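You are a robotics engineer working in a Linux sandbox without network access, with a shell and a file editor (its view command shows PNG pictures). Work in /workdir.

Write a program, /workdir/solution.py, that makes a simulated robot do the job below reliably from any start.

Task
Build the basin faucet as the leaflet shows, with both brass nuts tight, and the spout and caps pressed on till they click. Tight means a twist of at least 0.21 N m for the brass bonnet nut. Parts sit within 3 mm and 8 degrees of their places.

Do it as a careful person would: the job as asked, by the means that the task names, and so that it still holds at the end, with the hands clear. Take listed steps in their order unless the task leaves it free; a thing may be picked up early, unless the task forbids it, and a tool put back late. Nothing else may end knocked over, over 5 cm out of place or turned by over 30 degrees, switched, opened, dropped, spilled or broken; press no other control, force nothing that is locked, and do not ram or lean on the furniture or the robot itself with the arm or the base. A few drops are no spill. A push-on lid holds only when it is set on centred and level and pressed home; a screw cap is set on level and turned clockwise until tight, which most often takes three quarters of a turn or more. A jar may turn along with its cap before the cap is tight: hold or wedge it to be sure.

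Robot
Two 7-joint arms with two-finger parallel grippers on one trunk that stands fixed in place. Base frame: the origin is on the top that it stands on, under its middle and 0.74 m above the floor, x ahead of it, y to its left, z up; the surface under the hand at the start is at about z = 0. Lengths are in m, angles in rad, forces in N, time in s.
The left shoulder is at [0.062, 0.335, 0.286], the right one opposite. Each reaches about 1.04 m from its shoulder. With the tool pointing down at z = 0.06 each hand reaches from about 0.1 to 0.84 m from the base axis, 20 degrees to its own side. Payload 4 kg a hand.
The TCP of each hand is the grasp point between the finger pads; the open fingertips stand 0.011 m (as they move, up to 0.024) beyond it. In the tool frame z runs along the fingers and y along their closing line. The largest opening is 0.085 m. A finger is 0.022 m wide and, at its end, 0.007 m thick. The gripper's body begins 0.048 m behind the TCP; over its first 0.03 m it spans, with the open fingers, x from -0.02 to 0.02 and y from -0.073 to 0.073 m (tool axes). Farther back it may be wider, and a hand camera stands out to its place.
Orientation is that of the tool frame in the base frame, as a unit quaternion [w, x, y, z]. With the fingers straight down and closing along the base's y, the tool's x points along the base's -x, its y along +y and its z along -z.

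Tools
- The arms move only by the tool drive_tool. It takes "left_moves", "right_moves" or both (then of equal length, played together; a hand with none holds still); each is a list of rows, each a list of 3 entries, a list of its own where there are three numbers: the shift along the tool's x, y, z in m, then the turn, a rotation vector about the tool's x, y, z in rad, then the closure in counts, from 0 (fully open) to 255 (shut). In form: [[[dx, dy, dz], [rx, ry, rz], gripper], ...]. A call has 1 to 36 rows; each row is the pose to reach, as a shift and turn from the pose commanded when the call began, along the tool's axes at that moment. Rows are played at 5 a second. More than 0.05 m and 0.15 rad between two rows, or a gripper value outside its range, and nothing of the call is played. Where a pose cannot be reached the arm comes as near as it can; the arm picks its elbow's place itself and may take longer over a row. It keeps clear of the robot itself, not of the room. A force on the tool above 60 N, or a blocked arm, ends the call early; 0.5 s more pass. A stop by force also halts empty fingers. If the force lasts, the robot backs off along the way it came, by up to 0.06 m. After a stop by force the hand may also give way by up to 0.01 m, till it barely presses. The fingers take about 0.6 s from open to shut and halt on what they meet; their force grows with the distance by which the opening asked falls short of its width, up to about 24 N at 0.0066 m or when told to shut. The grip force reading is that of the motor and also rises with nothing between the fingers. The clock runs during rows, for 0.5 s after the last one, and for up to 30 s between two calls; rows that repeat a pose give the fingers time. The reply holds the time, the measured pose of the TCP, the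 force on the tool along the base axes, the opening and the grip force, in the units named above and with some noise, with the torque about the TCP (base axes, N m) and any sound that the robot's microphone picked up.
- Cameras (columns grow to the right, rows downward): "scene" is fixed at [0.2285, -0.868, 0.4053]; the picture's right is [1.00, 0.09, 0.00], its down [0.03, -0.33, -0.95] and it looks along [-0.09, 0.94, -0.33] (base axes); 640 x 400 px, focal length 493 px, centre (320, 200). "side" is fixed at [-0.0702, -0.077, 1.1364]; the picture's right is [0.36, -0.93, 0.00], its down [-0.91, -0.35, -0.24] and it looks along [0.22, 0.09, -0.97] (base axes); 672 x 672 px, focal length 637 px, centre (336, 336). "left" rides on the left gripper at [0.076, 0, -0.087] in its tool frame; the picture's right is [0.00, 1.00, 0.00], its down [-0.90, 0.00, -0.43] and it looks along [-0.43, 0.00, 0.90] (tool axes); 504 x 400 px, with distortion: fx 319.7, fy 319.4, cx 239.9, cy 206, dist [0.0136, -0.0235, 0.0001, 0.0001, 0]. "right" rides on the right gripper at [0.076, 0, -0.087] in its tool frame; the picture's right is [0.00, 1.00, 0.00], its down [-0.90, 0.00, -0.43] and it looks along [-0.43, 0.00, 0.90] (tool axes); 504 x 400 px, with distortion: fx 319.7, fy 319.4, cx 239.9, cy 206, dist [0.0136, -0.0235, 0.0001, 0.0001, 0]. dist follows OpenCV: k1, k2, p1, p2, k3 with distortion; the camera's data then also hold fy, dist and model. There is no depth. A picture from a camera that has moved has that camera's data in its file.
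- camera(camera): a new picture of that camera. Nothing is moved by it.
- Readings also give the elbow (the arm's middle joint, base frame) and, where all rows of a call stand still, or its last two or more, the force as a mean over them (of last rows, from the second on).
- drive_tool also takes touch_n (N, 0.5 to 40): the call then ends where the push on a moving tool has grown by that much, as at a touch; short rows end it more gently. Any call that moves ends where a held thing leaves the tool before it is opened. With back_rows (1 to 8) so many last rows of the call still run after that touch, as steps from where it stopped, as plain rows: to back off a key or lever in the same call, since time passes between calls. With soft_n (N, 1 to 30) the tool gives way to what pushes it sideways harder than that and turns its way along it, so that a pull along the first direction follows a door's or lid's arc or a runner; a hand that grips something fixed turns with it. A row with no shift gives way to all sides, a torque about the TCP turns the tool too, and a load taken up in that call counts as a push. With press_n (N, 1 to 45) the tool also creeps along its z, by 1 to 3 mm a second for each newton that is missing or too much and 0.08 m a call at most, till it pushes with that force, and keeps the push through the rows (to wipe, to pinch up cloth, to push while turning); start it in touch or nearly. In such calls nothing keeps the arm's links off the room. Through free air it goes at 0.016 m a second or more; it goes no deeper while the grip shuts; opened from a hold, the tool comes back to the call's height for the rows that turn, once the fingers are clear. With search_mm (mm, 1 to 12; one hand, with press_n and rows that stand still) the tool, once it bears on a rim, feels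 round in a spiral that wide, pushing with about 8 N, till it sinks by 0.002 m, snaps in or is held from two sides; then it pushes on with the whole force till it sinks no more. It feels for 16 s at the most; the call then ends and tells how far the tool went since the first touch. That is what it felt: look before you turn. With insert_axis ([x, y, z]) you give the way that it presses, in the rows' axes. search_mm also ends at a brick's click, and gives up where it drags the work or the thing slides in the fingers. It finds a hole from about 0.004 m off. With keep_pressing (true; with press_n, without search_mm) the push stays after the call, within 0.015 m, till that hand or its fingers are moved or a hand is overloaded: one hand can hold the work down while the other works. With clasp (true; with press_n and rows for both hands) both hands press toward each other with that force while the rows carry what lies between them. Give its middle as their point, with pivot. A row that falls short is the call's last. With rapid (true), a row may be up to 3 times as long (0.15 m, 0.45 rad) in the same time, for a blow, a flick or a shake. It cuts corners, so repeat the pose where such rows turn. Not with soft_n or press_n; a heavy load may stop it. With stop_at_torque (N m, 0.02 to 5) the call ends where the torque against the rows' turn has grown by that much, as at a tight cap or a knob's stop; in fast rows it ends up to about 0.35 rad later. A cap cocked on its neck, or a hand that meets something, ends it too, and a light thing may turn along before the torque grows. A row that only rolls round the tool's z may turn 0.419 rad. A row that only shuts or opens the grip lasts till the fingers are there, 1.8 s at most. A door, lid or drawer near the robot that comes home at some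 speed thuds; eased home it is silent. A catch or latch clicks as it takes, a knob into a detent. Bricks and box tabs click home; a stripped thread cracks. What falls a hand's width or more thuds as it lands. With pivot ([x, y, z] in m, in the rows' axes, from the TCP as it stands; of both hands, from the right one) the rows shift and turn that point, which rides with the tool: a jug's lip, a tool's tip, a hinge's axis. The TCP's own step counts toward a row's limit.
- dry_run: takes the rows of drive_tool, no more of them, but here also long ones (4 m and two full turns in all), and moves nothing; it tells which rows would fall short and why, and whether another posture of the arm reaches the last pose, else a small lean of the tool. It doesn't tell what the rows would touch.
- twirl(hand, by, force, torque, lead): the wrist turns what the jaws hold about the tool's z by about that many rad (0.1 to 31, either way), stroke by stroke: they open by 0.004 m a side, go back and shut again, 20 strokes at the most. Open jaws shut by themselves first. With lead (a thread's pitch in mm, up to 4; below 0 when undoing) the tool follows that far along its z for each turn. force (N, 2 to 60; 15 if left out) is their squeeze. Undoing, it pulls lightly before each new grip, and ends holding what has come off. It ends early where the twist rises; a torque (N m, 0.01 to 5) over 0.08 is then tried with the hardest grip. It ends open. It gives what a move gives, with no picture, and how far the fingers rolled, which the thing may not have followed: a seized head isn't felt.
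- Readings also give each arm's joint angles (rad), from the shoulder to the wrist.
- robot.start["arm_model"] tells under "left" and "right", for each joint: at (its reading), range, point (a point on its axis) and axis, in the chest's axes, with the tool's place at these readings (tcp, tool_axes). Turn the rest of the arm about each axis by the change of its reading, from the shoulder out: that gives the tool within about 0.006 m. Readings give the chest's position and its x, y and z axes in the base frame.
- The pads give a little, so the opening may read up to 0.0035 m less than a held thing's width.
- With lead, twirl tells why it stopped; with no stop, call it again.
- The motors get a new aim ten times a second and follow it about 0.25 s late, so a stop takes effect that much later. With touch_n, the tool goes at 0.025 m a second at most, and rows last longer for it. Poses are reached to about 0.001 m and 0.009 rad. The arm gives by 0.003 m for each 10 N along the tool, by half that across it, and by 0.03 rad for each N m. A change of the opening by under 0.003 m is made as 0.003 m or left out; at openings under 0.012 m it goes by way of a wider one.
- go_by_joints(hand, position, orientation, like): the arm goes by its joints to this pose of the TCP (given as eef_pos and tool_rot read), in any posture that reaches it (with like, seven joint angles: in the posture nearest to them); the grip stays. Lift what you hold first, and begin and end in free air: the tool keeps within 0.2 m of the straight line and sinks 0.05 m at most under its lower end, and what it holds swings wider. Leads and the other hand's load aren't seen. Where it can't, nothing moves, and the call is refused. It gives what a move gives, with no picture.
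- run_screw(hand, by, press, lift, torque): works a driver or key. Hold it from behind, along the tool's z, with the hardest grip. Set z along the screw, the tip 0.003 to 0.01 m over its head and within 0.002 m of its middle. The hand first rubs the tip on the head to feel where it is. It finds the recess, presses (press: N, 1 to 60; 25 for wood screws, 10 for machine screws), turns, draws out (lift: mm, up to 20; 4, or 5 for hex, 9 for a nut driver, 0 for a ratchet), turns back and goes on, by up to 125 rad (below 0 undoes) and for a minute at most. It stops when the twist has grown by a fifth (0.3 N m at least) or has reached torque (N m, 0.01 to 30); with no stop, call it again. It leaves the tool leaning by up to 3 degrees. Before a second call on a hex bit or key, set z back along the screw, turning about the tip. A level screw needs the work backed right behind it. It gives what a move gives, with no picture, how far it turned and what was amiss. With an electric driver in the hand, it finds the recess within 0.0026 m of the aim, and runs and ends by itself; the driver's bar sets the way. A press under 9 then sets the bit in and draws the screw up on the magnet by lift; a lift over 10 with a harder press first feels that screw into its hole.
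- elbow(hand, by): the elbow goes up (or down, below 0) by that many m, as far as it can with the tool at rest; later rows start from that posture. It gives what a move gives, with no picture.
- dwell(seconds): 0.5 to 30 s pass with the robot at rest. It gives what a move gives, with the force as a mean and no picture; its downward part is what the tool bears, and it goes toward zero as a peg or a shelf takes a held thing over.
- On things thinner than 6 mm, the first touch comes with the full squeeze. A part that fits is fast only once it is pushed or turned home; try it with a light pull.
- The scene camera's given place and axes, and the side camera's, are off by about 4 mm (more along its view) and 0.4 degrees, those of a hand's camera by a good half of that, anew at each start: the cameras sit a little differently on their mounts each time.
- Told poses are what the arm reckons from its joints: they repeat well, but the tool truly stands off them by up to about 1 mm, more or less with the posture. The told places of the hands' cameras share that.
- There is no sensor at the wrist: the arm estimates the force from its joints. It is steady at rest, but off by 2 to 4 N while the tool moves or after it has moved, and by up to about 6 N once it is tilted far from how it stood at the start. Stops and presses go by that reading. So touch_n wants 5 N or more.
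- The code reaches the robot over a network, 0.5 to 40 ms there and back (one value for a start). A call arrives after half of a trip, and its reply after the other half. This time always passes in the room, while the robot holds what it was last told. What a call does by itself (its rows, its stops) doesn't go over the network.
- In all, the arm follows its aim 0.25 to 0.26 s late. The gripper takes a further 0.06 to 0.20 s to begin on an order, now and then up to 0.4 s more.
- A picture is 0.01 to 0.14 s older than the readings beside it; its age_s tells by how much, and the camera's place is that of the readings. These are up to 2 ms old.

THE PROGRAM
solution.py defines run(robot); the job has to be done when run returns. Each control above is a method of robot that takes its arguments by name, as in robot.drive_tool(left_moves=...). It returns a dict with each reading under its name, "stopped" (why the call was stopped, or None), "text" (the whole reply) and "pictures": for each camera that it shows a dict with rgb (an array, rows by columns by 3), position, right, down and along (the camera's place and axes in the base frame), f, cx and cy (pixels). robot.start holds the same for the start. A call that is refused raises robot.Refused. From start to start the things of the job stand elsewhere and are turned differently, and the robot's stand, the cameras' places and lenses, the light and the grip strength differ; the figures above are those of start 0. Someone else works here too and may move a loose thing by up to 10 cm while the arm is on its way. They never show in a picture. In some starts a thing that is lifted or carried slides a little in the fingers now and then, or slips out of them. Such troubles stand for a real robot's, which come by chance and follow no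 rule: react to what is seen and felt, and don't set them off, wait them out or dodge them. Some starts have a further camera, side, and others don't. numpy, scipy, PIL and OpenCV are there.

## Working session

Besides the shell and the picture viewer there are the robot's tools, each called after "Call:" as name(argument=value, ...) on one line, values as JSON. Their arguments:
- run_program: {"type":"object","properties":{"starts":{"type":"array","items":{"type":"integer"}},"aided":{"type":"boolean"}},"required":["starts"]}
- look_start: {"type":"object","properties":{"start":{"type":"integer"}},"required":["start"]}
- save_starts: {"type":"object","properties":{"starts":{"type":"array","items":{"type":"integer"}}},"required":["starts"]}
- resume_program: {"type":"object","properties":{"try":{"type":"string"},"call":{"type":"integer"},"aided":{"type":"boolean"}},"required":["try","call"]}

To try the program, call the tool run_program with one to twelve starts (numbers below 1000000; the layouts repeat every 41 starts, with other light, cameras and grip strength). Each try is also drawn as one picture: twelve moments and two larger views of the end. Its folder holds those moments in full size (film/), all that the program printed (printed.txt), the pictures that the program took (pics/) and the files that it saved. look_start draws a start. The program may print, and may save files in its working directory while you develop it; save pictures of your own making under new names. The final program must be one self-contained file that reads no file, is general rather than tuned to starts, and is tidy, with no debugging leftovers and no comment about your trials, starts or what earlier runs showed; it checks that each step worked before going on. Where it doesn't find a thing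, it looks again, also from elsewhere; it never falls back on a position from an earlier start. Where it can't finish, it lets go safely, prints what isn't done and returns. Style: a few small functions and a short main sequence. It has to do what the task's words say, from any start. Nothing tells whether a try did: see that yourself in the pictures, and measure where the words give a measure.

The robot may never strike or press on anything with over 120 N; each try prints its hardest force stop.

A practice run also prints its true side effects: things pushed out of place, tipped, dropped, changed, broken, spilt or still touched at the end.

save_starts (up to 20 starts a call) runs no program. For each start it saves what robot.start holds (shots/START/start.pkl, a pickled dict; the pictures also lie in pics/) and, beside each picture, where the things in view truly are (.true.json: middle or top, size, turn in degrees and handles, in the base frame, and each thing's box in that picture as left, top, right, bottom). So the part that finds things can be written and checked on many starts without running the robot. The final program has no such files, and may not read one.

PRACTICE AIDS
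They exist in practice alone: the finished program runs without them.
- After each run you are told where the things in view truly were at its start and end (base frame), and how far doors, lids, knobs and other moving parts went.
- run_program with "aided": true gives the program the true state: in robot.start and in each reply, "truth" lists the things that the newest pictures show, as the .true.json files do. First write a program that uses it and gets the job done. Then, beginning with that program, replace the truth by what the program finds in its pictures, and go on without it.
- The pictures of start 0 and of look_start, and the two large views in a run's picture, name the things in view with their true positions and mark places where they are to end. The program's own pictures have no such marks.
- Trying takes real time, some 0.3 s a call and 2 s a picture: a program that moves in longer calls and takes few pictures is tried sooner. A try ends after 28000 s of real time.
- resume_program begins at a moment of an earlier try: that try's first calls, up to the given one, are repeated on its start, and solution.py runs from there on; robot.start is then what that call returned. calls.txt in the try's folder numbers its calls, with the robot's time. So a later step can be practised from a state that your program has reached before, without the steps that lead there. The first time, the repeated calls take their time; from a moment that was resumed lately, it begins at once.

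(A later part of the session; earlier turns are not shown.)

```bash
cd /workdir && cat src/c_arm.py src/d_vision.py
```

```text
# ---------------------------------------------------------------- arms

class Arm:
    """One arm with its gripper and its camera."""

    def __init__(self, robot, side):
        self.robot, self.side, self.closure, self.clicked = robot, side, 0, False
        self.load = None  # the part in the fingers, with its pose in the tool frame
        self.engaged = None  # the pose of the part that the fingers last went for, till they let go
        start, model = robot.start, robot.start["arm_model"][side]
        chest = pose_of_axes(start["chest position"], *start["chest axes"])
        self.at, self.limits = np.array(model["at"]), np.array(model["range"])
        self.pivots = carry(chest, np.array(model["point"]))
        self.axes = unit(np.array(model["axis"])) @ chest[:3, :3].T
        self.tool_at = chest @ pose_of_axes(model["tcp"], *model["tool_axes"])
        self.upright, joints = self.chain(np.zeros(7))
        self.shoulder = np.array([*joints[0, :2], joints[1, 2]])
        self.lengths = np.diff([*joints[1::2, 2], self.upright[2, 3]])
        self.signs = np.array([np.sign((turn_of(self.chain(step)[0] @ inverse(self.upright))).sum())
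                               for step in 0.1 * np.eye(7)])
        self.mirror = np.array([1, np.sign(self.shoulder[1]), 1])
        self.rest = self.chain(np.array([-0.15 * self.mirror[1], -0.1, 0, 0.7, 0, 1.1, 0]) * self.signs)[0]
        self.foot = [Turned("", [(50, 0), (50, 350)], 0, self.shoulder * (1, 1, 0) / MM)]
        self.column = [Turned("", [(50, -120), (100, -70), (100, 500)], 0, self.shoulder / MM)]  # for hands to shun
        self.read(start)
        self.aim = self.tool  # the pose last commanded
        self.mount = inverse(self.tool) @ camera_pose(start["pictures"][side])
        self.table_tint = np.array([-0.14, -0.19, 4.9], np.float32)

    def read(self, reply):
        w, x, y, z = reply[self.side + "_tool_rot"]
        self.tool = pose(reply[self.side + "_eef_pos"], Rotation.from_quat([x, y, z, w]).as_rotvec())
        self.angles = np.array(reply[self.side + "_joint angles"])
        self.opening = reply[self.side + "_opening"]

    def call(self, control, aim, **arguments):
        """Calls a control that is to take the hand to aim; gives why it stopped, if it did."""
        reply = control(**arguments)
        self.read(reply)
        stopped = reply["stopped"] or ""
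        self.aim = aim if alike(self.tool, aim, 1.3 * MM, 0.02) and not stopped else self.tool
        self.clicked |= "heard: snap" in reply["text"]
        if self.load and "left the tool" in stopped:
            raise Trouble(f"the {self.load.kind.name} slipped")
        return stopped

    def expect(self, tool):
        if not alike(self.tool, tool, 3.5 * MM, 0.05):
            raise Trouble(f"the {self.side} hand stopped short")

    def chain(self, angles):
        """The tool's pose and the places of the joints."""
        T, joints = np.eye(4), []
        for pivot, axis, angle in zip(self.pivots, self.axes, angles - self.at):
            joints.append(carry(T, pivot))
            T = T @ pose(pivot, axis * angle) @ pose(-pivot)
        return T @ self.tool_at, np.array(joints)

    def posture(self, tool):
        """Joint angles with the elbow on top that give this pose, or None."""
        upper, lower, hand = self.lengths
        wrist = tool[:3, 3] - hand * tool[:3, 2] - self.shoulder
        aside = self.upright[1, 3] - self.shoulder[1]
        out = np.sqrt(max(wrist[:2] @ wrist[:2] - aside ** 2, 1e-6))
        cosine = (out ** 2 + wrist[2] ** 2 - upper ** 2 - lower ** 2) / (2 * upper * lower)
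        if abs(cosine) > 0.98:
            return None
        heading, bend = bearing(wrist) - np.arctan2(aside, out), np.arccos(cosine)
        lean = np.arctan2(out, wrist[2]) - np.arctan2(lower * np.sin(bend), upper + lower * np.cos(bend))
        R = (inverse(pose(turn=heading * Z) @ pose(turn=(lean + bend) * Y)) @ tool)[:3, :3] @ self.upright[:3, :3].T
        roll, pitch, spin = bearing(R[:, 2]), np.arccos(np.clip(R[2, 2], -1, 1)), np.arctan2(R[2, 1], -R[2, 0])
        if abs(roll) > 2:
            roll, pitch, spin = roll + np.pi, -pitch, spin + np.pi
        angles = wrapped(np.array([heading, lean, 0, bend, roll, pitch, spin])) * self.signs
        return angles if self.leeway(angles) > 0.04 else None

    def leeway(self, angles):
        return np.minimum(angles - self.limits[:, 0], self.limits[:, 1] - angles).min()

    def swing(self, tool, angles):
        """Goes to a pose by the joints, in halves where that way is much bowed, and straight where it is refused."""
        half = (self.angles + angles) / 2
        halfway = self.chain(half)[0]
        if np.linalg.norm((halfway - (self.tool + tool) / 2)[:3, 3]) < 0.14:
            x, y, z, w = Rotation.from_matrix(tool[:3, :3]).as_quat()
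            with contextlib.suppress(self.robot.Refused):
                self.call(self.robot.go_by_joints, tool, hand=self.side, position=tool[:3, 3].tolist(),
                          orientation=[w, x, y, z], like=angles.tolist())
                return self.expect(tool)
        if abs(angles - half).max() < 0.15:
            return self.reach(tool)
        self.swing(halfway, half)
        self.swing(tool, angles)

    def move(self, tool, step=0.03, rows=1, **options):
        """Goes straight toward a pose, by so many m a row."""
        change = inverse(self.aim) @ tool
        shift, turn = change[:3, 3], turn_of(change)
        count = min(int(max(np.linalg.norm(shift) / step, np.linalg.norm(turn) / 0.12)) + rows, 36)
        moves = [[(shift * k).tolist(), (turn * k).tolist(), self.closure] for k in np.arange(1, count + 1) / count]
        return self.call(self.robot.drive_tool, tool, **{self.side + "_moves": moves}, **options)

    def stay(self, rows, **options):
        return self.move(self.aim, rows=rows, **options)

    def reach(self, tool, **options):
        """Goes straight to a pose, and makes sure that it got there."""
        for _ in range(2):
            if alike(self.aim, tool, 0.05 * MM, 0.001) or self.move(tool, **options):
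                break
        self.expect(tool)

    def centre_load(self, goal):
        """Creeps till the held part stands right over the goal."""
        for _ in range(5):
            if apart(self.tool @ self.load.pose, goal) > 0.2 * MM:
                self.move(shifted(self.aim, (goal - self.tool @ self.load.pose)[:3, 3] * (0.8, 0.8, 0)), rows=2)

    def pushing(self, force):
        """The options of a move that pushes straight down."""
        return {"press_n": force, "insert_axis": (-self.tool[2, :3]).tolist()}

    def set_fingers(self, opening):
        closure, self.closure = self.closure, int(np.clip(round((FULL_OPENING - opening) * 3000), 0, 255))
        if closure != self.closure:
            self.stay(1)
            self.stay(2)

    def look(self):
        self.call(self.robot.dwell, self.aim, seconds=0.5)
        return View(self.robot.camera(camera=self.side)["pictures"][self.side], self.tool, self)

    def aimed(self, eye, target, right):
        """The pose of the tool in which its camera looks from eye at target."""
        along = unit(np.subtract(target, eye))
        down = unit(np.cross(along, right))
        return pose_of_axes(eye, np.cross(down, along), down, along) @ inverse(self.mount)


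# ---------------------------------------------------------------- pictures

PAINTS = ["table", "chrome", "mirror", "black", "white", "red", "blue", "brass"]
GROUNDS = {"table": 1, "brass": 0.8, "black": 0.7, "chrome": 0.6}  # what a thing may be seen against; wood counts as brass


def camera_pose(picture):
    return pose_of_axes(picture["position"], picture["right"], picture["down"], picture["along"])


def ramp(value, zero, one):
    return np.clip((value - zero) / (one - zero), 0, 1)


def tints(rgb):
    """Redness, blueness and lightness of each pixel."""
    r, g, b = cv2.split(np.log(cv2.GaussianBlur(rgb.astype(np.float32), (0, 0), 0.45) + 10))
    return np.dstack([r - g, b - g, (r + g + b) / 3])


def paint_shares(tint, glare):
    """How well each pixel fits each of PAINTS, from its tints measured against the table's."""
    red, blue, light = cv2.split(tint)
    table = ramp(np.hypot(red, blue), 0.1, 0.055) * ramp(light, -1.1, -0.8)
    grey = ramp(red, 0.05, 0.09) * ramp(red, 0.33, 0.25) * ramp(abs(blue - 0.07), 0.22, 0.13)
    reddish = ramp(red + 0.7 * np.minimum(blue, 0), 0.25, 0.4)
    brass = np.maximum(ramp(blue, -0.08, -0.22), ramp(red, 0.27, 0.35) * ramp(blue, 0, -0.07)) * (1 - reddish)
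    black = ramp(light, -0.4, -0.7) * ramp(np.hypot(red - 0.2, blue), 0.45, 0.3)
    return np.dstack([table, grey, np.maximum(grey, table), black, grey * ramp(light, 0, 0.2), reddish,
                      ramp(blue - red, 0.04, 0.2) * ramp(blue, 0.08, 0.16), np.maximum(brass, 0.8 * glare)])


def edge_field(rgb):
    """The cosine and sine of twice the direction of the edge at each pixel, by its strength."""
    image = cv2.GaussianBlur(rgb.astype(np.float32), (0, 0), 0.7)
    dx, dy = (cv2.Sobel(image, -1, *order, scale=1 / 8) for order in ((1, 0), (0, 1)))
    field = np.dstack([(dx * dx - dy * dy).sum(axis=2), (2 * dx * dy).sum(axis=2)])
    energy = (dx * dx + dy * dy).sum(axis=2, keepdims=True)
    return field / (energy + 0.6 * cv2.GaussianBlur(energy, (0, 0), 2.5)[..., None] + 20)


class View:
    """A picture from a hand's camera, with its paints and edges."""

    def __init__(self, picture, tool, arm):
        self.arm, self.tool, self.opening = arm, tool, arm.opening
        self.lens = np.array([[picture["f"], 0, picture["cx"]],
                              [0, picture.get("fy", picture["f"]), picture["cy"]], [0, 0, 1]])
        self.size = picture["rgb"].shape[1::-1]
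        maps = cv2.initUndistortRectifyMap(self.lens, np.array(picture.get("dist", [0] * 5), float), None,
                                           self.lens, self.size, cv2.CV_32FC1)
        self.rgb = cv2.remap(picture["rgb"], *maps, cv2.INTER_CUBIC, borderMode=cv2.BORDER_REPLICATE)
        tint = tints(self.rgb)
        green = (tint[..., 0] < 0.06) & (tint[..., :2].sum(axis=2) < -0.13) & (tint[..., 2] > 4)
        if green.mean() > 0.04:
            arm.table_tint = np.median(tint[green], axis=0)
        self.paints = (paint_shares(tint - arm.table_tint, ramp(self.rgb[..., 0] / 255, 0.92, 0.98)) * 255).astype(np.uint8)
        self.edges = edge_field(self.rgb).astype(np.float16)
        self.clear = ~self.silhouette(placed(fingers(self.opening), tool), 5)
        self.clear[[0, 1, -2, -1]] = self.clear[:, [0, 1, -2, -1]] = False

    @property
    def camera(self):
        return self.tool @ self.arm.mount

    def pixels(self, points):
        p = carry(inverse(self.camera), points) @ self.lens.T
        return p[..., :2] / np.maximum(p[..., 2:], 1e-3)

    def cells(self, points):
        """Rows and columns of the points in the picture, or of its nearest border."""
        pixels = np.rint(np.clip(self.pixels(points), 0, np.subtract(self.size, 1))).astype(int)
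        return pixels[..., 1], pixels[..., 0]

    def silhouette(self, shape, grow):
        mask = np.zeros(self.size[::-1], np.uint8)
        for solid in shape:
            pixels = self.pixels(next(edges_of([solid], self.camera[:3, 3], 2 * MM)))
            cv2.fillConvexPoly(mask, cv2.convexHull(np.rint(pixels.clip(-4000, 4000)).astype(np.int32)), 1)
        return cv2.dilate(mask, np.ones((2 * grow + 1,) * 2, np.uint8)) > 0

    def edge_gaps(self, pixels, normals, reach):
        """How far the likeliest edge lies from each pixel along its normal, and its worth."""
        steps = np.arange(-reach - 1, reach + 1.1, 0.25)
        line = (pixels[:, None] + steps[:, None] * normals[:, None]).astype(np.float32)
        image = cv2.GaussianBlur(self.rgb.astype(np.float32), (0, 0), 0.6)
        profile = cv2.remap(image, line, None, cv2.INTER_CUBIC, borderMode=cv2.BORDER_REPLICATE)
        slope = np.linalg.norm(profile[:, 4:] - profile[:, :-4], axis=2)
        before, at, after, steps = slope[:, :-2], slope[:, 1:-1], slope[:, 2:], steps[3:-3]
        liking = np.sqrt(at) * np.exp(-(steps / reach) ** 2) * (at >= before) * (at >= after)
        best = np.arange(len(pixels)), liking.argmax(axis=1)
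        gaps = steps[best[1]] + 0.125 * ((before - after) / np.minimum(before - 2 * at + after, -1e-6))[best]
        return gaps, (liking[best] > 0) * at[best] ** 2 / (at[best] ** 2 + 100)


# ---------------------------------------------------------------- matching models to pictures

class Sight:
    """What should show of a shape in one view: edges, paints, and the table around it."""

    def __init__(self, view, shape, screens=(), held=False):
        self.view, eye = view, view.camera[:3, 3]
        pixel = np.linalg.norm(shape[0].frame[:3, 3] - eye) / view.lens[0, 0]
        self.screens = [*shape, *screens, *(placed(fingers(view.opening), view.tool) if held else [])]
        self.held = held
        points, ways = edges_of(shape, eye, max(1.5 * pixel, 1.2 * MM))
        seen = self.showing(points)
        self.rim, ways = points[seen], ways[seen]
        self.normals = unit(view.pixels(self.rim + 1e-4 * ways) - view.pixels(self.rim)) @ [[0, 1], [-1, 0]]
        step = max(1.5 * pixel, 2 * MM, np.ptp(points, axis=0).max() / 30)
        skin, normals, paints = skin_of(shape, step)
        facing = (normals * unit(eye - skin)).sum(axis=1)
        seen = facing > 0.15
        self.share = view.clear[view.cells(skin[seen])].mean()
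        seen[seen] = self.showing(skin[seen])
        mirrors_table = (2 * facing * normals[:, 2] - unit(eye - skin)[:, 2] < 0.1) & (paints == "chrome")
        self.skin, weights = skin[seen], (facing * np.where(mirrors_table, 0.2, 1))[seen]
        self.paints = [PAINTS.index(paint) for paint in np.where(mirrors_table, "mirror", paints)[seen]]
        self.weights = weights[:, None] * (paints[seen, None] == np.unique(paints))
        out = unit(np.cross(ways, eye - self.rim)) * (2 * MM + 2 * pixel)
        around = np.vstack([self.rim[::2] + out[::2], self.rim[::2] - out[::2]])
        self.grounds = np.array([GROUNDS.get(paint, 0) * (paint not in paints) for paint in PAINTS]) / 255
        self.around = around[(view.clear & ~view.silhouette(shape, 1))[view.cells(around)] & (not held)]

    def showing(self, points):
        rows, columns = self.view.cells(points)
        seen = (rows < self.view.size[1] - 2) if self.held else self.view.clear[rows, columns]
        seen[seen] = in_sight(self.screens, points[seen], self.view.camera[:3, 3])
        return seen

    def rate(self, moves):
        """How well edges, paints and surroundings fit after each of the moves (poses)."""
        def cells(points):
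            return self.view.cells(points @ moves[:, :3, :3].transpose(0, 2, 1) + moves[:, None, :3, 3])
        nx, ny = self.normals.T
        edges = self.view.edges[cells(self.rim)] * np.column_stack([nx * nx - ny * ny, 2 * nx * ny])
        areas = self.weights.sum(axis=0) + 0.5
        paints = self.view.paints[(*cells(self.skin), self.paints)] @ self.weights / 255 / areas
        paints = np.exp(np.log(paints + 0.01) @ np.sqrt(areas) / np.sqrt(areas).sum())
        around = (self.view.paints[cells(self.around)] * self.grounds).max(axis=2).sum(axis=1)
        return np.column_stack([edges.sum(axis=(1, 2)) / (len(self.rim) + 1), paints, around / (len(self.around) + 0.5)])


def adjust(sights, moves, count, reaches=(4, 3, 2, 1.5, 1.5)):
    """The amounts, each likely within 1, whose moves(amounts) lay each sight's edges on the picture's."""
    amounts = np.zeros(count)
    for reach in reaches:
        weight, pull = np.eye(count), -amounts
        for sight, now, *tries in zip(sights, *(moves(amounts + d) for d in [0, *np.eye(count) / 100])):
            if len(sight.rim):
                pixels = sight.view.pixels(carry(now, sight.rim))
                gaps, worth = sight.view.edge_gaps(pixels, sight.normals, reach)
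                slopes = 100 * np.array([((sight.view.pixels(carry(move, sight.rim)) - pixels) * sight.normals)
                                         .sum(axis=1) for move in tries])
                worth = worth / (1 + (gaps / (0.35 * reach)) ** 2) ** 2
                weight, pull = weight + slopes * worth @ slopes.T, pull + slopes * worth @ gaps
        amounts = amounts + np.linalg.solve(weight, pull)
    return amounts


def play(shift, turn, axes=np.eye(4)):
    """Likely errors of a pose along (mm) and about (degrees) three axes, one to a row."""
    return np.diag([*np.multiply(shift, MM), *np.radians(turn)]) @ np.kron(np.eye(2), axes[:3, :3].T)


def refine(views, shape, T, slack, reaches=(4, 3, 2, 1.5, 1.5), **sight):
    """The pose near T at which a shape's edges fit best."""
    sights = [Sight(view, placed(shape, T), **sight) for view in views]
    amounts = adjust(sights, lambda a: [nudged(T, a @ slack) @ inverse(T)] * len(sights), 6, reaches)
    return nudged(T, amounts @ slack)


def calibrate_on_fingers(arm, views):
    """Shifts the camera on its mount till the pads show where they are."""
    across = np.arange(-7.8, 7.9, 0.6) * MM
    shifts = np.array(list(itertools.product(across, across, np.arange(-11, 11.1) * MM)))
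    moves, fit = poses(shifts, 0 * shifts), 0
    for view in {round(view.opening, 2): view for view in views}.values():
        sight = Sight(view, placed(pad_marks(view.opening), view.tool), held=True)
        fit += np.hstack([sight.rate(view.tool @ some @ inverse(view.tool))[:, 0] for some in np.array_split(moves, 30)])
    arm.mount = inverse(moves[fit.argmax()]) @ arm.mount
    return fit.max()


def calibrate(arms, views, body):
    """Fits both cameras' mounts and the body's pose to the pads and the body in all views."""
    pads = [Sight(view, placed(pad_marks(view.opening), view.tool), held=True) for view in views]
    bodies = [Sight(view, placed(BODY, body)) for view in views]
    slack = {arm: play((2,) * 3, (0.3,) * 3) for arm in arms}
    lay = play((5, 5, 0.3), (0.02, 0.02, 1))

    def fitted(amounts):
        mounts = {arm: arm.mount @ nudged(np.eye(4), a @ slack[arm]) for arm, a in zip(arms, amounts.reshape(3, 6))}
        return mounts, nudged(body, amounts[12:] @ lay)

    def moves(amounts):
        mounts, found = fitted(amounts)
        seeming = [view.camera @ inverse(view.tool @ mounts[view.arm]) for view in views]
        return seeming + [move @ found @ inverse(body) for move in seeming]

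    mounts, found = fitted(adjust(pads + bodies, moves, 18, (4, 4, 3, 3, 2, 2, 1.5, 1.5)))
    for arm in arms:
        arm.mount = mounts[arm]
    return found
```

```bash
cd /workdir && cat src/e_finding.py src/f_planning.py
```

```text
# ---------------------------------------------------------------- finding things on the table

class Plan:
    """A rectangle of the table as seen from straight above, in square cells."""

    def __init__(self, low, high, cell):
        self.low, self.cell = np.array(low[:2]), cell
        self.size = np.rint((high[:2] - self.low) / cell).astype(int)

    def cells(self, points):
        return tuple(np.rint(np.clip((points[:, :2] - self.low) / self.cell, 0, self.size - 1)).astype(int).T)

    def places(self, cells):
        return np.column_stack([self.low + self.cell * np.column_stack(cells), 0 * cells[0]])

    def widened(self, image, by):
        return cv2.dilate(image, cv2.getStructuringElement(cv2.MORPH_ELLIPSE, (2 * round(by / self.cell) + 1,) * 2))

    def drawn(self, view, image, height):
        """An image over a view, laid on the level plane at that height."""
        plane = [[0, self.cell, self.low[0]], [self.cell, 0, self.low[1]], [0, 0, height], [0, 0, 1]]
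        return cv2.warpPerspective(np.uint8(image * view.clear), view.lens @ inverse(view.camera)[:3] @ plane,
                                   self.size[::-1].tolist(), flags=cv2.WARP_INVERSE_MAP | cv2.INTER_LINEAR)

    def share(self, views, paint, height):
        """How well a paint fits at that height, as a mean of the views."""
        total = sum(self.drawn(view, view.paints[..., PAINTS.index(paint)], height) / 255 for view in views)
        return np.float32(total / (0.25 + sum(self.drawn(view, 1, height) for view in views)))


ROOM = Plan((-0.2, -0.95), (1.2, 0.95), 2 * MM)
FAINT = 0.12  # the mark under which a sighting counts for nothing


def likely_poses(views, plan, shape, lay, yaws, count):
    """Where a shape, laid so and turned by one of the yaws, fits the plan views best."""
    skin, normals, paints = skin_of(placed(shape, lay), 1.5 * MM)
    top = (normals[:, 2] > 0.5) & in_sight(placed(shape, lay), skin, 9 * Z)
    patches = {paint: skin[top & (paints == paint)] for paint in set(paints[top])}
    shares = {paint: plan.share(views, paint, patch[:, 2].mean()) for paint, patch in patches.items()}
    grounds = [worth * plan.share(views, paint, skin[top, 2].mean()) for paint, worth in GROUNDS.items() if paint not in paints]
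    bulky = plan.widened(1 - plan.widened(np.uint8(grounds[0] > 0.5), 0.06), 0.065)
    half = np.full(2, plan.cell * (np.linalg.norm(skin[:, :2], axis=1).max() // plan.cell + 6))
    window, peaks = Plan(-half, half, plan.cell), []
    for yaw in yaws:
        fit, whole = 1, np.zeros(window.size, np.float32)
        for paint, patch in patches.items():
            stencil = 0 * whole
            stencil[window.cells(carry(pose(turn=yaw * Z), patch))] = 1
            fit, whole = fit * cv2.filter2D(shares[paint], -1, stencil / stencil.sum()), np.maximum(whole, stencil)
        ring = plan.widened(whole, 12 * MM) - plan.widened(whole, 3 * MM)
        fit *= cv2.filter2D(np.max(grounds, axis=0), -1, ring / ring.sum()) ** 2 * (1 - bulky)
        cells = np.nonzero((fit >= cv2.dilate(fit, np.ones((15, 15)))) & (fit > max(0.005, fit.max() / 4)))
        peaks += [(fit, yaw, place) for fit, place in zip(fit[cells], plan.places(cells))]
    kept = []
    for _, yaw, place in sorted(peaks, key=lambda peak: -peak[0])[:200]:
        if all(np.linalg.norm(place - other) > 0.7 * half[0] or abs(wrapped(yaw - turned)) > 2 for turned, other in kept):
            kept.append((yaw, place))
    return [pose(place, yaw * Z) @ lay for yaw, place in kept[:count]]


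def best_views(views, place, count=3):
    showing = [view for view in views if view.clear[view.cells(place)]]
    return sorted(showing, key=lambda view: np.linalg.norm(view.camera[:3, 3] - place))[:count]


def match(views, shape, T, slack, rounds, **sight):
    """The pose about T at which a shape fits best, found by ever closer tries, and its marks."""
    dice = np.random.default_rng(0)
    for scale in [*0.6 ** np.arange(rounds), 0]:
        changes = dice.normal(size=(160 if scale else 1, 6)) * scale @ slack
        sights = [Sight(view, placed(shape, T), **sight) for view in views]
        middle = np.mean([solid.frame[:3, 3] for solid in placed(shape, T)], axis=0)
        moves = pose(middle) @ poses(changes[:, :3], changes[:, 3:]) @ pose(-middle)
        marks = sum((sight.rate(moves) * sight.share for sight in sights), 0 * changes[:, :3])
        best = changes[np.argsort(-marks.sum(axis=1))[:4]].mean(axis=0)
        T = nudged(pose(middle), best) @ pose(-middle) @ T
    return T, marks[0] / max(sum(sight.share for sight in sights), 0.6)


def resting(shape, turn):
    """The pose of a shape that is turned so and lies on the table, its middle over the origin."""
    skin = next(skin_of(placed(shape, pose(turn=turn)), 2 * MM))
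    return pose(-np.array([*(skin.min(axis=0) + skin.max(axis=0))[:2] / 2, skin[:, 2].min()]), turn)


def lays_of(kind, fallen):
    """How a kind of thing may rest, as poses and yaws: as it is laid out, or else fallen."""
    if fallen or kind is SPOUT:
        return [(resting(kind.shape, turn), np.radians(ROUND)) for turn in SIDEWAYS[2:3 + (kind is SPOUT)]]
    return [(resting(kind.shape, 0 * Z), np.radians({RACK: range(0, 360, 10), STAND: ROUND, HANDLE: ROUND[:6]}.get(kind, [0])))]


def rating(views, shape, T, **sight):
    return match(views, shape, T, np.eye(6), 0, **sight)[1]


def sighted(views, kind, T, close=False):
    """The part that a thing of this kind near T turns out to be in the views, with its mark."""
    views, lying = best_views(views, T[:3, 3]), int(T[2, 2] < 0.95)
    shape = kind.shape[1:] if kind is ROD and not lying else kind.shape  # of the upright rod, only the knob shows well
    spin = 7 * (lying or kind in (HANDLE, RACK, STAND))
    T = match(views, shape, T, play((4, 4, 5 * lying), (8 * lying, 8 * lying, spin)), 3 + 2 * lying)[0]
    T = refine(views, shape, T, play((1, 1, lying or close and len(views) > 1), (lying, lying, spin / 4)), (2, 1.5, 1.5))
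    if kind in CARTRIDGES:
        T = max((T @ pose(turn=angle * Z) for angle in np.radians(range(-42, 43, 6))), key=lambda T: rating(views, shape, T)[0])
    edges, paints, around = rating(views, shape, T)
    return Part(kind, T, (edges + 0.3) * paints * around ** 2)


def overlap(a, b):
    """Whether much of one of two shapes lies within the other."""
    return any(inside(one, next(skin_of(other, 6 * MM)), 4 * MM).mean() > 0.4 for one, other in ((a, b), (b, a)))


def find_parts(views, plan, kinds, known, fallen=False):
    """The parts of these kinds that fit the views best and don't stand where known shapes do."""
    sightings = [sighted(views, kind, T) for kind in dict.fromkeys(kinds) for lay, yaws in lays_of(kind, fallen)
                 for T in likely_poses(views, plan, kind.shape, lay, yaws, 2 + 2 * kinds.count(kind))]
    places = []
    for part in sorted(sightings, key=lambda part: -part.mark):
        if part.mark > FAINT and not any(overlap(part.solids, shape) for shape in known):
            near = [place for place in places if apart(place[0].pose, part.pose) < 0.2]
            same = next((place for place in near if overlap(part.solids, place[0].solids)), None)
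            places.append([part]) if same is None else same.append(part)
    choices = [[next((part for part in place if part.kind is kind), Part(kind, None)) for place in places] for kind in kinds]
    worth = np.reshape([max(part.mark - FAINT, 0) for row in choices for part in row], (len(kinds), len(places)))
    return [choices[i][j] for i, j in zip(*linear_sum_assignment(-worth)) if worth[i, j]]


def find_body(views):
    """The body's pose, from its size, its edges and its red and blue dots."""
    blobs = cv2.erode(np.uint8(ROOM.share(views, "table", 0.01) < 0.5), np.ones((29, 29)))
    _, labels, stats, _ = cv2.connectedComponentsWithStats(blobs)
    found = []
    for label in np.flatnonzero(abs(stats[:, cv2.CC_STAT_AREA] - 5000) < 4000):
        middle, sides, degrees = cv2.minAreaRect(ROOM.places(np.nonzero(labels == label))[:, :2].astype(np.float32))
        near = best_views(views, np.array([*middle, 0]))
        for yaw in np.radians(degrees + 90 * (sides[0] > sides[1]) + np.array([0, 180])):
            T, marks = match(near, BODY, pose((*middle, 0), yaw * Z) @ pose(8 * MM * X), play((12, 12, 0), (0, 0, 4)), 5)
            found.append((marks[0] + match(near, DOTS, T, play((2, 2, 0), (0, 0, 0)), 1)[1][1], T))
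    if not any(mark > 0.6 for mark, _ in found):
        raise Trouble("the faucet's body isn't seen")
    return max(found, key=lambda fit: fit[0])[1]


def carve(views, known, back):
    """How high other things than the known may stand on each cell: up to where a view sees the table behind.

    The leaflet leans the way of back, and what lies beyond the table's edge counts as wall.
    """
    def covered(height):
        return np.max([ROOM.drawn(view, view.paints[..., 0], height) for view in views], axis=0) < 150

    hidden = [np.uint8(view.silhouette([solid for shape in known for solid in shape], 4)) for view in views]
    explained, open_to_view = (np.max([ROOM.drawn(view, mask == wanted, 0) for view, mask in zip(views, hidden)], axis=0)
                               for wanted in (1, 0))
    ground = np.uint8(covered(3 * MM) & (explained <= open_to_view))
    leaflet = ROOM.widened(np.uint8(cv2.blur(ROOM.share(views, "chrome", 0.05), (41, 41)) > 0.5), 0.05)
    heights, standing = np.zeros(ROOM.size, np.float32), ground
    for height in np.arange(0.012, 0.3, 0.012):
        heights[standing > 0] = height
        foot = np.roll(ground, np.rint(back[:2] * height / 1.45 / ROOM.cell).astype(int), axis=(0, 1))
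        standing = standing & covered(height) & (foot | ~leaflet)
    _, labels, stats, _ = cv2.connectedComponentsWithStats(cv2.erode(1 - ground, np.ones((5, 5))))
    outline = cv2.convexHull(cv2.findNonZero(np.uint8(labels == 1 + stats[1:, cv2.CC_STAT_AREA].argmax())))
    heights[ROOM.widened(cv2.fillConvexPoly(0 * ground, outline, 1), 0.02) == 0] = 2
    heights[:ROOM.cells(np.zeros((1, 3)))[0][0]] = 0.1
    return heights


# ---------------------------------------------------------------- planning moves

STAND_OFF = pose(-0.09 * Z)  # from a grip to where the hand's camera looks at it
PLAY = 14 * MM  # by which the open fingers are wider than a part
HAND_POINTS = next(skin_of(HAND, 10 * MM))
LINK_RING = 0.045 * np.vstack([np.eye(3), -np.eye(3)])


@functools.cache
def finger_points(opening):
    points, normals, _ = skin_of(fingers(opening), 3 * MM)
    return points[normals[:, 2] > -0.5]


def wide_points(arm):
    """Points on an arm's fingers and on what they hold, in the tool frame."""
    load = [next(skin_of(arm.load.solids, 6 * MM))] if arm.load else []
    return np.vstack([finger_points(round(arm.opening, 3))[::5], *load])


def relief(shapes):
    """The heights of some shapes over the cells of the room."""
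    heights = np.zeros(ROOM.size, np.float32)
    rims = [next(edges_of([solid], 9 * Z, 2 * MM)) for shape in shapes for solid in shape]
    for rim in sorted(rims, key=lambda rim: rim[:, 2].max()):
        cv2.fillConvexPoly(heights, cv2.convexHull(np.column_stack(ROOM.cells(rim)[::-1])), rim[:, 2].max())
    return heights


class Clearance:
    """What the arms have to keep clear of."""

    def __init__(self, bench, without=None):
        self.near = np.maximum(bench.other_things, relief(bench.shapes(without)))
        self.far = ROOM.widened(self.near, 12 * MM)
        self.columns, self.failed = [solid for arm in bench.arms for solid in arm.column], bench.failed

    @staticmethod
    def under(heights, points, margin):
        return np.count_nonzero(points[:, 2] < heights[ROOM.cells(points)] + margin)

    def allows(self, arm, angles, more=np.empty((0, 3))):
        """Whether the hand, the arm and more points of the tool frame stay well clear in a posture."""
        tool, joints = arm.chain(angles)
        links = (np.linspace(joints[3], joints[5], 9)[:, None] + LINK_RING).reshape(-1, 3)
        points = carry(tool, np.vstack([HAND_POINTS, more]))
        return not self.under(self.far, np.vstack([points, links]), 8 * MM) and not inside(self.columns, points).any()

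    def cost(self, arm, tool, opening):
        """How awkward a pose of the hand is; infinite where it or the ways out of it aren't free."""
        points = carry(tool, finger_points(opening))
        if self.under(self.near, points, -MM):
            return np.inf
        postures = [arm.posture(T) for T in (tool, tool @ STAND_OFF, shifted(tool, 0.1 * Z))]
        if any(angles is None or not self.allows(arm, angles) for angles in postures):
            return np.inf
        strain = max(max(0.35 - arm.leeway(angles), 0.7 - abs(angles[3]), 0.25 - abs(angles[5]), 0) for angles in postures)
        crowding = self.under(self.far, points, 0.8 * MM) / 400 + sum(alike(tool, T, 0.02, 0.5) for T in self.failed) / 2
        return 1.5 * angle_between(tool[:3, 2], -Z) + strain + crowding + 0.01 * abs(postures[0] - arm.angles).sum()

    def grips(self, arm, kind, T, slant):
        """The free grips at a slant on a part at T, after their costs."""
        level = [grip for grip in grips_of(kind, slant) if abs((T @ grip)[2, 1]) < 0.14 and (T @ grip)[2, 2] < 0]
        costs = [self.cost(arm, T @ grip, kind.width * MM + PLAY) for grip in level]
        return [(cost, grip) for cost, grip in zip(costs, level) if cost < np.inf]


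@functools.cache
def grips_of(kind, slant):
    """Poses of the tool in a part's frame that hold it at a slant (degrees) to its axis."""
    slant, width = np.radians(slant), kind.width * MM
    aside = 0 if kind.depth else np.clip(20 * np.sin(slant), -7, 7)  # toward the pads' lower corner
    height = kind.tips + (11 - abs(aside)) * abs(np.sin(slant)) + kind.depth * np.cos(slant)
    grips = [pose(height * MM * Z, spin * Z) @ pose(turn=(np.pi + slant) * Y)
             @ pose((aside * MM, 0, kind.depth * MM - fingertip(width))) for spin in np.radians(kind.spins)]
    points = np.vstack([finger_points(width + PLAY), HAND_POINTS])
    return [grip for grip in grips if not inside(kind.shape, carry(grip, points), 1.5 * MM).any()]


def slants(most):
    return sorted(range(-most, most + 1, 8), key=abs)


def cheapest(options, count=1):
    return sorted(options, key=lambda option: option[0])[:count]


@dataclass
class Way:
    """How a part is taken and where it goes: by which arm, held as which kind, in which grip."""
    arm: Arm
    kind: Kind
    grip: np.ndarray
    goal: np.ndarray
    then: "Way" = None  # how it is taken again there


def direct_way(bench, part, goal, kind):
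    """The best way to take a part to the goal in one grip, held as that kind; or None."""
    clearance, best = Clearance(bench, part), (np.inf, None)
    for slant, arm in itertools.product(slants(kind.slant), bench.arms):
        if 1.5 * abs(np.radians(slant)) < best[0]:
            for cost, grip in cheapest(clearance.grips(arm, kind, part.pose, slant)):
                for more, end in cheapest(clearance.grips(arm, kind, goal, slant)):
                    best, = cheapest([best, (cost + more, Way(arm, kind, grip, goal @ end @ inverse(grip)))])
    return best[1]


def way_by_table(bench, part, goal):
    """A way to take a part to a free place on the table from which it can go to the goal, or None."""
    for place in free_places(bench, part):
        then = direct_way(bench, Part(part.kind, place), goal, part.kind)
        way = then and direct_way(bench, part, place, FOR_SETTING_DOWN[part.kind])
        if way:
            return replace(way, then=then)


def way_by_both_hands(bench, part, goal):
    """A way to lift a part with one hand and to pass it to the other, which can take it to the goal; or None."""
    clearance, kind, low, options = Clearance(bench, part), part.kind, FOR_PASSING.get(part.kind, part.kind), []
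    reaching = np.vstack([finger_points(kind.width * MM + PLAY), HAND_POINTS])
    for giver, taker in itertools.permutations(bench.arms):
        picks = [option for slant in range(0, 181, 9) for sign in (-1, 1) for option in clearance.grips(giver, low, part.pose, sign * slant)]
        puts = [option for slant in slants(kind.slant) for option in clearance.grips(taker, kind, goal, slant)]
        options += [(cost + more, giver, pick, taker, put)
                    for (cost, pick), (more, put) in itertools.product(cheapest(picks, 12), cheapest(puts, 6))
                    if not inside(placed(HAND + fingers(low.width * MM + PLAY), pick), carry(put, reaching), 3 * MM).any()]
    for _, giver, pick, taker, put in cheapest(options, 12):
        for _, place in cheapest(meeting_places(clearance, giver, pick, taker, put)):
            return Way(giver, low, pick, place, Way(taker, kind, put, goal))


def meeting_places(clearance, giver, pick, taker, put):
    """Poses in the air, after their costs, where both hands can hold a part, each coming from its own side."""
    across = unit(put[:3, 2] - pick[:3, 2]) * giver.mirror[1]
    up = -unit(put[:3, 2] + pick[:3, 2] + 1e-3 * put[:3, 0])
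    for x, z, pitch, yaw in itertools.product((0.36, 0.46), (0.25, 0.33), (0, -0.4, -0.8), (0, -0.4, 0.4)):
        place = pose((x, 0, z), yaw * Z) @ pose(turn=pitch * Y) @ inverse(pose_of_axes(0 * Z, np.cross(across, up), across, up))
        cost = clearance.cost(giver, place @ pick, FULL_OPENING) + clearance.cost(taker, place @ put, FULL_OPENING)
        if cost < np.inf:
            yield cost + abs(yaw), place


def choose_way(bench, part, goal):
    indirect = way_by_table if part.pose[2, 2] > 0.7 and part.kind in FOR_SETTING_DOWN else way_by_both_hands
    way = direct_way(bench, part, goal, part.kind) or indirect(bench, part, goal)
    if way is None:
        raise Trouble(f"the {part.kind.name} can't be reached")
    return way


def travel(bench, arm, tool):
    """Takes a hand to a pose by the lowest free way, with the other one out of it if that is empty."""
    for other in bench.arms:
        if other is not arm and tool is not arm.rest and not other.load and apart(other.tool, other.rest) > 0.01:
            travel(bench, other, other.rest)
    if alike(arm.aim, tool, 5 * MM, 0.05):
        return arm.reach(tool)
    clearance, points, heights = Clearance(bench), wide_points(arm), np.arange(0, 0.3, 0.03)
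    for back, lift, rise in sorted(itertools.product((0, 0.065), heights, heights), key=sum):
        first, last = shifted(arm.aim, lift * Z) @ pose(-back * Z), shifted(tool, rise * Z)
        start, end = arm.posture(first) if back or lift else arm.angles, arm.posture(last)
        if start is None or end is None or not clearance.allows(arm, end):
            continue
        way = np.linspace(start, end, int(abs(end - start).max() / 0.04) + 3)[1:-1]
        if all(clearance.allows(arm, angles, points) for angles in way[np.argsort(np.arange(len(way)) % 5)]):
            arm.reach(first)
            arm.swing(last, end)
            return arm.reach(tool)
    raise Trouble(f"the {arm.side} arm has no free way")


def look_twice(bench, arm):
    """Views with the wrist turned aside, where it is free to turn, and then from where the hand is."""
    here, clearance, points, views = arm.aim, Clearance(bench), wide_points(arm), []
    for turn in np.radians([90, -90, 55, -55]):
        sweep = arm.angles + np.outer(np.linspace(0.1, 1, 8) * turn, np.eye(7)[6] * arm.signs)
        if not views and arm.leeway(sweep) > 0.04 and all(clearance.allows(arm, angles, points) for angles in sweep):
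            arm.reach(here @ pose(turn=turn * Z))
            views.append(arm.look())
    arm.reach(here)
    return [*views, arm.look()]


def free_places(bench, part):
    """Poses on the bare table between the arms, the roomiest first."""
    room = cv2.distanceTransform(np.uint8(Clearance(bench, part).near == 0), cv2.DIST_L2, 5) * ROOM.cell
    places = np.array(list(itertools.product(np.arange(0.2, 0.62, 0.02), np.arange(-0.3, 0.31, 0.02), [0])))
    worth = np.minimum(room[ROOM.cells(places)], 0.06) - 0.1 * np.linalg.norm(places - 0.38 * X, axis=1)
    kept = []
    for place in places[np.argsort(-worth)[:120]]:
        if all(np.linalg.norm(place - other) > 0.07 for other in kept):
            kept.append(place)
    return [pose(place) for place in kept]
```

```bash
cd /workdir && cat src/g_bench.py src/h_job.py
```

```text
# ---------------------------------------------------------------- what is known of the table

SURVEY = [((0.38, 0.27), (0.16, 0.48), 85), ((0.45, 0.27), (0.45, 0.52), 85), ((0.57, 0.22), (0.70, 0.28), 85),
          ((0.57, 0.05), (0.78, 0.03), 85), ((0.53, 0.17), (0.42, 0.20), 45), ((0.38, 0.10), (0.22, 0.10), 85),
          ((0.36, 0.19), (0.20, 0.22), 20)]  # eye, target and opening (mm), for the left arm


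class Bench:
    """The arms, the body, the loose and the fitted parts, and the heights of all other things."""

    def __init__(self, robot):
        self.arms = [Arm(robot, side) for side in ("left", "right")]
        self.body, self.loose, self.fitted = None, [], []
        self.failed = []  # poses of a hand that led to trouble
        self.other_things, self.surveys = np.zeros(ROOM.size, np.float32), 0

    def fixed(self):
        body = [] if self.body is None else [placed(BODY, self.body)]
        return [POLE, *(arm.foot for arm in self.arms), *body, *(part.solids for part in self.fitted)]

    def shapes(self, without=None):
        return self.fixed() + [part.solids for part in self.loose if part is not without]

    def look_from(self, stations):
        """Pictures from those stations (arm, pose and opening) that can be reached."""
        for arm, tool, opening in stations:
            with contextlib.suppress(Trouble, arm.robot.Refused):
                travel(self, arm, tool)
                arm.set_fingers(opening)
                yield arm.look()

    def over_the_table(self):
        """Stations that show the whole table, each time from a little elsewhere."""
        aside = np.array([(0, 0, 0.52), (0.04, -0.03, 0.46), (-0.02, -0.02, 0.49)][self.surveys % 3])
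        self.surveys += 1
        return [(arm, arm.aimed(((*eye, 0) + aside) * arm.mirror, (*target, 0) * arm.mirror, -Y), opening * MM)
                for arm, (eye, target, opening) in itertools.product(self.arms, SURVEY)]

    @staticmethod
    def around(arm, place, slant=0.0):
        """Stations that show a place closely from four sides."""
        return [(arm, pose(place, spin * Z) @ pose(turn=(np.pi + slant) * Y) @ pose(-0.13 * Z), FULL_OPENING)
                for spin in np.radians([-135, -45, 45, 135])]

    def locate_body(self, views):
        """Finds the body, and the true places of the cameras on the hands; gives the closer views taken for it."""
        for arm in self.arms:
            calibrate_on_fingers(arm, [view for view in views if view.arm is arm])
        self.body = calibrate(self.arms, views, find_body(views))
        self.other_things = carve(views, self.shapes(), -self.body[:3, 0])
        closer = [view for arm in self.arms[::-1] for view in self.look_from(self.around(arm, self.body[:3, 3] + 0.05 * Z))]
        for _ in range(2):
            self.body = calibrate(self.arms, views + closer, self.body)
        return closer

    def survey(self):
        """Finds the body, if need be, and all that is still loose."""
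        views = list(self.look_from(self.over_the_table()))
        if len({view.arm for view in views}) < 2:
            raise Trouble("the hands don't get over the table")
        if self.body is None:
            views += self.locate_body(views)
        table = ROOM.places(np.nonzero(cv2.erode(ROOM.share(views, "table", 0), np.ones((15, 15))) > 0.5))
        plan = Plan(table.min(axis=0) - 0.03, table.max(axis=0) + 0.03, 3 * MM)
        wanted = [kind for kind, _ in STEPS[len(self.fitted):]]
        self.loose = find_parts(views, plan, [RACK, STAND, *(kind for kind in wanted if kind is not ROD)], self.fixed())
        rods = [sighted(views, ROD, part.pose @ pose(5 * MM * Z)) for part in self.loose if part.kind is RACK]
        self.loose += [rod for rod in rods if rod.mark > FAINT]
        for part in self.loose:
            if part.kind in wanted:
                wanted.remove(part.kind)
        self.loose += find_parts(views, plan, wanted, self.shapes(), fallen=True)
        self.other_things = carve(views, self.shapes(), -self.body[:3, 0])

    def loose_part(self, kind):
        """The best seen loose part of a kind."""
        parts = [part for part in self.loose if part.kind is kind]
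        if not parts:
            raise Trouble(f"no {kind.name} is seen")
        return max(parts, key=lambda part: part.mark)

    def review(self, part, views):
        """Measures a loose part in close views, and seeks it there if it was moved."""
        seen = sighted(views, part.kind, part.pose, close=True)
        if seen.mark < max(FAINT, part.mark / 2) and part.kind is not ROD:
            plan = Plan(part.pose[:3, 3] - 0.2, part.pose[:3, 3] + 0.2, 2 * MM)
            seen = max([seen, *(found for fallen in (False, True) for found in find_parts(
                views[-1:], plan, [part.kind], self.shapes(part), fallen))], key=lambda found: found.mark)
        if seen.mark < max(FAINT, part.mark / 3):
            raise Trouble(f"the {part.kind.name} is no longer where it was")
        part.pose = seen.pose


# ---------------------------------------------------------------- handling parts

def take(bench, part, goal):
    """Looks at a loose part and lifts it; gives the way on which it goes on."""
    for _ in range(4):
        way = choose_way(bench, part, goal)
        arm, planned, opening = way.arm, part.pose @ way.grip, way.kind.width * MM + PLAY
        travel(bench, arm, planned @ STAND_OFF)
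        arm.set_fingers(opening)
        bench.review(part, look_twice(bench, arm))
        tool = part.pose @ way.grip
        if alike(tool, planned, 8 * MM, 0.2) and Clearance(bench, part).cost(arm, tool, opening) < np.inf:
            break
    else:
        raise Trouble(f"the {part.kind.name} doesn't stay put")
    grasp(arm, Part(way.kind, part.pose), way.grip)
    bench.loose.remove(part)
    arm.reach(shifted(arm.aim, 0.04 * Z), step=0.01)
    return way


def grasp(arm, part, grip):
    """Slides the open fingers over a part, shuts them on it and measures how it sits in them."""
    arm.engaged = part.pose
    arm.reach(part.pose @ grip @ pose(-0.035 * Z))
    arm.reach(part.pose @ grip, step=0.005, touch_n=8)
    arm.set_fingers(0)
    arm.load = Part(part.kind, inverse(arm.tool) @ part.pose)
    arm.load.pose[1, 3] = inverse(grip)[1, 3]
    feel_load(arm, arm.look())


def let_go(arm):
    """Opens the fingers and backs away along them."""
    width, arm.load = max(arm.opening, arm.load.kind.width * MM if arm.load else 0), None
    arm.set_fingers(width + PLAY - 2 * MM)
    arm.move(arm.aim @ pose(-0.03 * Z), step=0.01)
    arm.move(arm.aim @ pose(-0.06 * Z))
    arm.engaged = None


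def feel_load(arm, view, screens=()):
    """Makes sure that the part is in the fingers, and measures it anew if it has slid or tipped in them."""
    load, pads = arm.load, view.tool @ pose((fingertip(arm.opening) - 6 * MM) * Z)
    shape, sight = placed(load.kind.shape, inverse(pads) @ view.tool @ load.pose), {"held": True, "screens": screens}
    slack = play((0.1, 0.1, 0), (0.3, 3, 0.5), pads)
    slack[2, :3] = 2.5 * MM * (Z - pads[2, 1] * pads[:3, 1])  # down along the pads
    found = refine([view], shape, match([view], shape, pads, slack, 4, **sight)[0], slack / 2, (2, 1.5, 1.5), **sight)
    before, after = (rating([view], shape, T, **sight) for T in (pads, found))
    if not 0.7 * load.kind.width < arm.opening / MM < load.kind.width + 2.5 or after[0] < 0.1 or after[1] < 0.15:
        arm.load = None
        raise Trouble(f"the fingers don't hold the {load.kind.name}")
    if (after - before).sum() > 0.06:
        load.pose = inverse(view.tool) @ found @ inverse(pads) @ view.tool @ load.pose


def as_seen(bench, views, goal, *in_the_way):
    """Where a pose on the body lies by close views of the body, and of a valve that is still open there."""
    screens = [solid for part in (*in_the_way, *bench.fitted) for solid in part.solids]
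    body = refine(views, BODY, bench.body, play((1.5, 1.5, 0.7), (0.1, 0.1, 0.3)), screens=screens)
    if len(bench.fitted) < 4 and len(views) > 1:
        valve = VALVES[len(bench.fitted) % 2]
        body = refine(views, [valve], body, play((0.5, 0.5, 0.5), (0, 0, 0)), (2, 1.5, 1.5), screens=screens)
    return body @ inverse(bench.body) @ goal


def line_up(bench, arm, goal):
    """Brings the held part right over its goal, by what the camera sees of both; gives the goal as seen."""
    kind = arm.load.kind
    rise = (kind.entry - kind.release) * MM
    travel(bench, arm, shifted(goal, (rise + 0.045) * Z) @ inverse(arm.load.pose))
    views = look_twice(bench, arm)
    seen = as_seen(bench, views, goal, Part(kind, arm.tool @ arm.load.pose))
    arm.reach(shifted(seen, (rise + 7 * MM) * Z) @ inverse(arm.load.pose), step=0.01)
    feel_load(arm, arm.look())
    arm.move(shifted(seen, (rise + 1.5 * MM) * Z) @ inverse(arm.load.pose), step=0.003)
    arm.centre_load(seen)
    return seen


def lower(arm, goal):
    """Lowers the held part as far as it goes without force; tells whether that is down to the goal."""
    arm.move(shifted(arm.aim, (goal - arm.aim @ arm.load.pose)[2, 3] * Z), step=0.003, touch_n=6)
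    return (arm.tool @ arm.load.pose - goal)[2, 3] < (6 if arm.load.kind in CAPS else 2) * MM


def set_on(bench, arm, goal):
    """Sets the held part on the body; gives the pose in which it went on."""
    kind = arm.load.kind
    for _ in range(4):
        seen = line_up(bench, arm, goal)
        down = lower(arm, seen)
        if kind is SEAT:
            feel_load(arm, arm.look(), screens=placed(BODY, bench.body))
            down = alike(arm.tool @ arm.load.pose, seen, 2 * MM, 0.12)
        elif not down:
            arm.stay(1, search_mm=3, **arm.pushing(9))
            down = lower(arm, seen)
        if down:
            return goal
        draw_out(arm)
        if kind in CARTRIDGES:  # its lugs may lie across the notches
            goal = min((goal @ pose(turn=turn * Z) for turn in (-np.pi / 2, np.pi / 2)),
                       key=lambda T: Clearance(bench).cost(arm, T @ inverse(arm.load.pose), arm.opening))
    raise Trouble(f"the {kind.name} doesn't go on")


def draw_out(arm):
    """Lifts the held part clear of where it goes in."""
    arm.move(shifted(arm.aim, max((arm.load.kind.entry + 9) * MM - (arm.aim @ arm.load.pose)[2, 3], 0) * Z), step=0.005)


def set_down(bench, arm, goal):
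    """Puts the held part on the table."""
    part = Part(arm.load.kind, goal, 0.4)
    travel(bench, arm, shifted(goal, 0.025 * Z) @ inverse(arm.load.pose))
    feel_load(arm, arm.look())
    arm.move(shifted(goal, 0.01 * Z) @ inverse(arm.load.pose), step=0.005, touch_n=8)
    arm.move(shifted(goal, -0.5 * MM * Z) @ inverse(arm.load.pose), step=0.002, touch_n=5)
    let_go(arm)
    bench.loose.append(part)
    return part


def hand_over(bench, giver, place, way):
    """Passes the held part to the other hand, at a place in the air."""
    travel(bench, giver, place @ inverse(giver.load.pose))
    near = giver.look()
    feel_load(giver, near)
    place = giver.tool @ giver.load.pose
    travel(bench, way.arm, place @ way.grip @ STAND_OFF)
    way.arm.set_fingers(way.kind.width * MM + PLAY)
    screens = placed(HAND + fingers(giver.opening), giver.tool)
    place = refine([near, way.arm.look()], way.kind.shape, place, play((1.5,) * 3, (2,) * 3), screens=screens)
    grasp(way.arm, Part(way.kind, place), way.grip)
    let_go(giver)
    travel(bench, giver, giver.rest)


def fetch(bench, kind, goal):
    """Gets a part into a hand that can take it to the goal; gives that way."""
    part = bench.loose_part(kind)
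    for _ in range(3):
        way = take(bench, part, goal)
        if way.then is None:
            return way
        if way.goal[2, 3] > 0.1:
            hand_over(bench, way.arm, way.goal, way.then)
            return way.then
        part = set_down(bench, way.arm, way.goal)
    raise Trouble(f"the {kind.name} can't be taken to its place")


def click_home(arm):
    for force in (10, 15, 20, 25):
        if not arm.clicked:
            arm.stay(6, **arm.pushing(force))
    if not arm.clicked:
        raise Trouble(f"the {arm.load.kind.name} didn't click")


def regrip(bench, part):
    """Takes a part on the body from straight above."""
    clearance = Clearance(bench, part)
    for _, arm, grip in cheapest((cost, arm, grip) for arm in bench.arms for cost, grip in clearance.grips(arm, part.kind, part.pose, 0)):
        travel(bench, arm, part.pose @ grip @ STAND_OFF)
        arm.set_fingers(part.kind.width * MM + PLAY)
        grasp(arm, Part(part.kind, as_seen(bench, look_twice(bench, arm), part.pose, part)), grip)
        return arm
    raise Trouble(f"the {part.kind.name} can't be reached from above")


def tighten(bench, arm, nut):
    if angle_between(arm.tool[:3, 2], -Z) > 0.05:
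        let_go(arm)
        arm = regrip(bench, nut)
    arm.load = None
    twirl = functools.partial(arm.call, arm.robot.twirl, arm.aim, hand=arm.side, force=20, lead=1.5)
    if not any("torque" in twirl(by=30, torque=0.3) for _ in range(4)):
        raise Trouble("the nut doesn't get tight")
    twirl(by=1, torque=0.4)
    return arm


def fit(bench, kind, spot):
    """One step of the leaflet."""
    way = fetch(bench, kind, bench.body @ pose(np.array([*spot, kind.release]) * MM))
    arm, way.arm.clicked = way.arm, False
    part = Part(kind, set_on(bench, arm, way.goal))
    if kind is NUT:
        arm = tighten(bench, arm, part)
    elif kind in (SPOUT, *CAPS):
        click_home(arm)
    let_go(arm)
    part.pose = shifted(part.pose, (kind.home - kind.release) * MM * Z)
    check(bench, arm, part)
    bench.fitted.append(part)


def check(bench, arm, part):
    arm.look()


def put_away(bench, arm):
    """Puts the held part back where it was, or else on a free place."""
    draw_out(arm)
    feel_load(arm, arm.look())
    clearance, yaws = Clearance(bench), np.radians(SQUARE)
    for goal in [arm.engaged, *(place @ pose(turn=yaw * Z) for place in free_places(bench, None) for yaw in yaws)]:
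        if goal[2, 3] < 0.025 and clearance.cost(arm, goal @ inverse(arm.load.pose), arm.opening + PLAY) < np.inf:
            return set_down(bench, arm, goal)


def free_hands(bench):
    """Leaves both hands empty and clear of the things."""
    for arm in sorted(bench.arms, key=lambda arm: arm.load is not None):
        for step in (lambda: arm.load and put_away(bench, arm), lambda: arm.engaged is not None and let_go(arm)):
            with contextlib.suppress(Trouble, arm.robot.Refused):
                step()


def run(robot):
    bench, troubles = Bench(robot), 0
    while len(bench.fitted) < len(STEPS) and troubles < 5:
        try:
            bench.survey()
            for kind, spot in STEPS[len(bench.fitted):]:
                fit(bench, kind, spot)
                troubles = 0
        except (Trouble, robot.Refused) as trouble:
            print("trouble:", trouble)
            troubles += 1
            free_hands(bench)
    for arm in bench.arms:
        with contextlib.suppress(Trouble, robot.Refused):
            travel(bench, arm, arm.rest)
    if len(bench.fitted) < len(STEPS):
        print("not done:", ", ".join(kind.name for kind, _ in STEPS[len(bench.fitted):]))
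```

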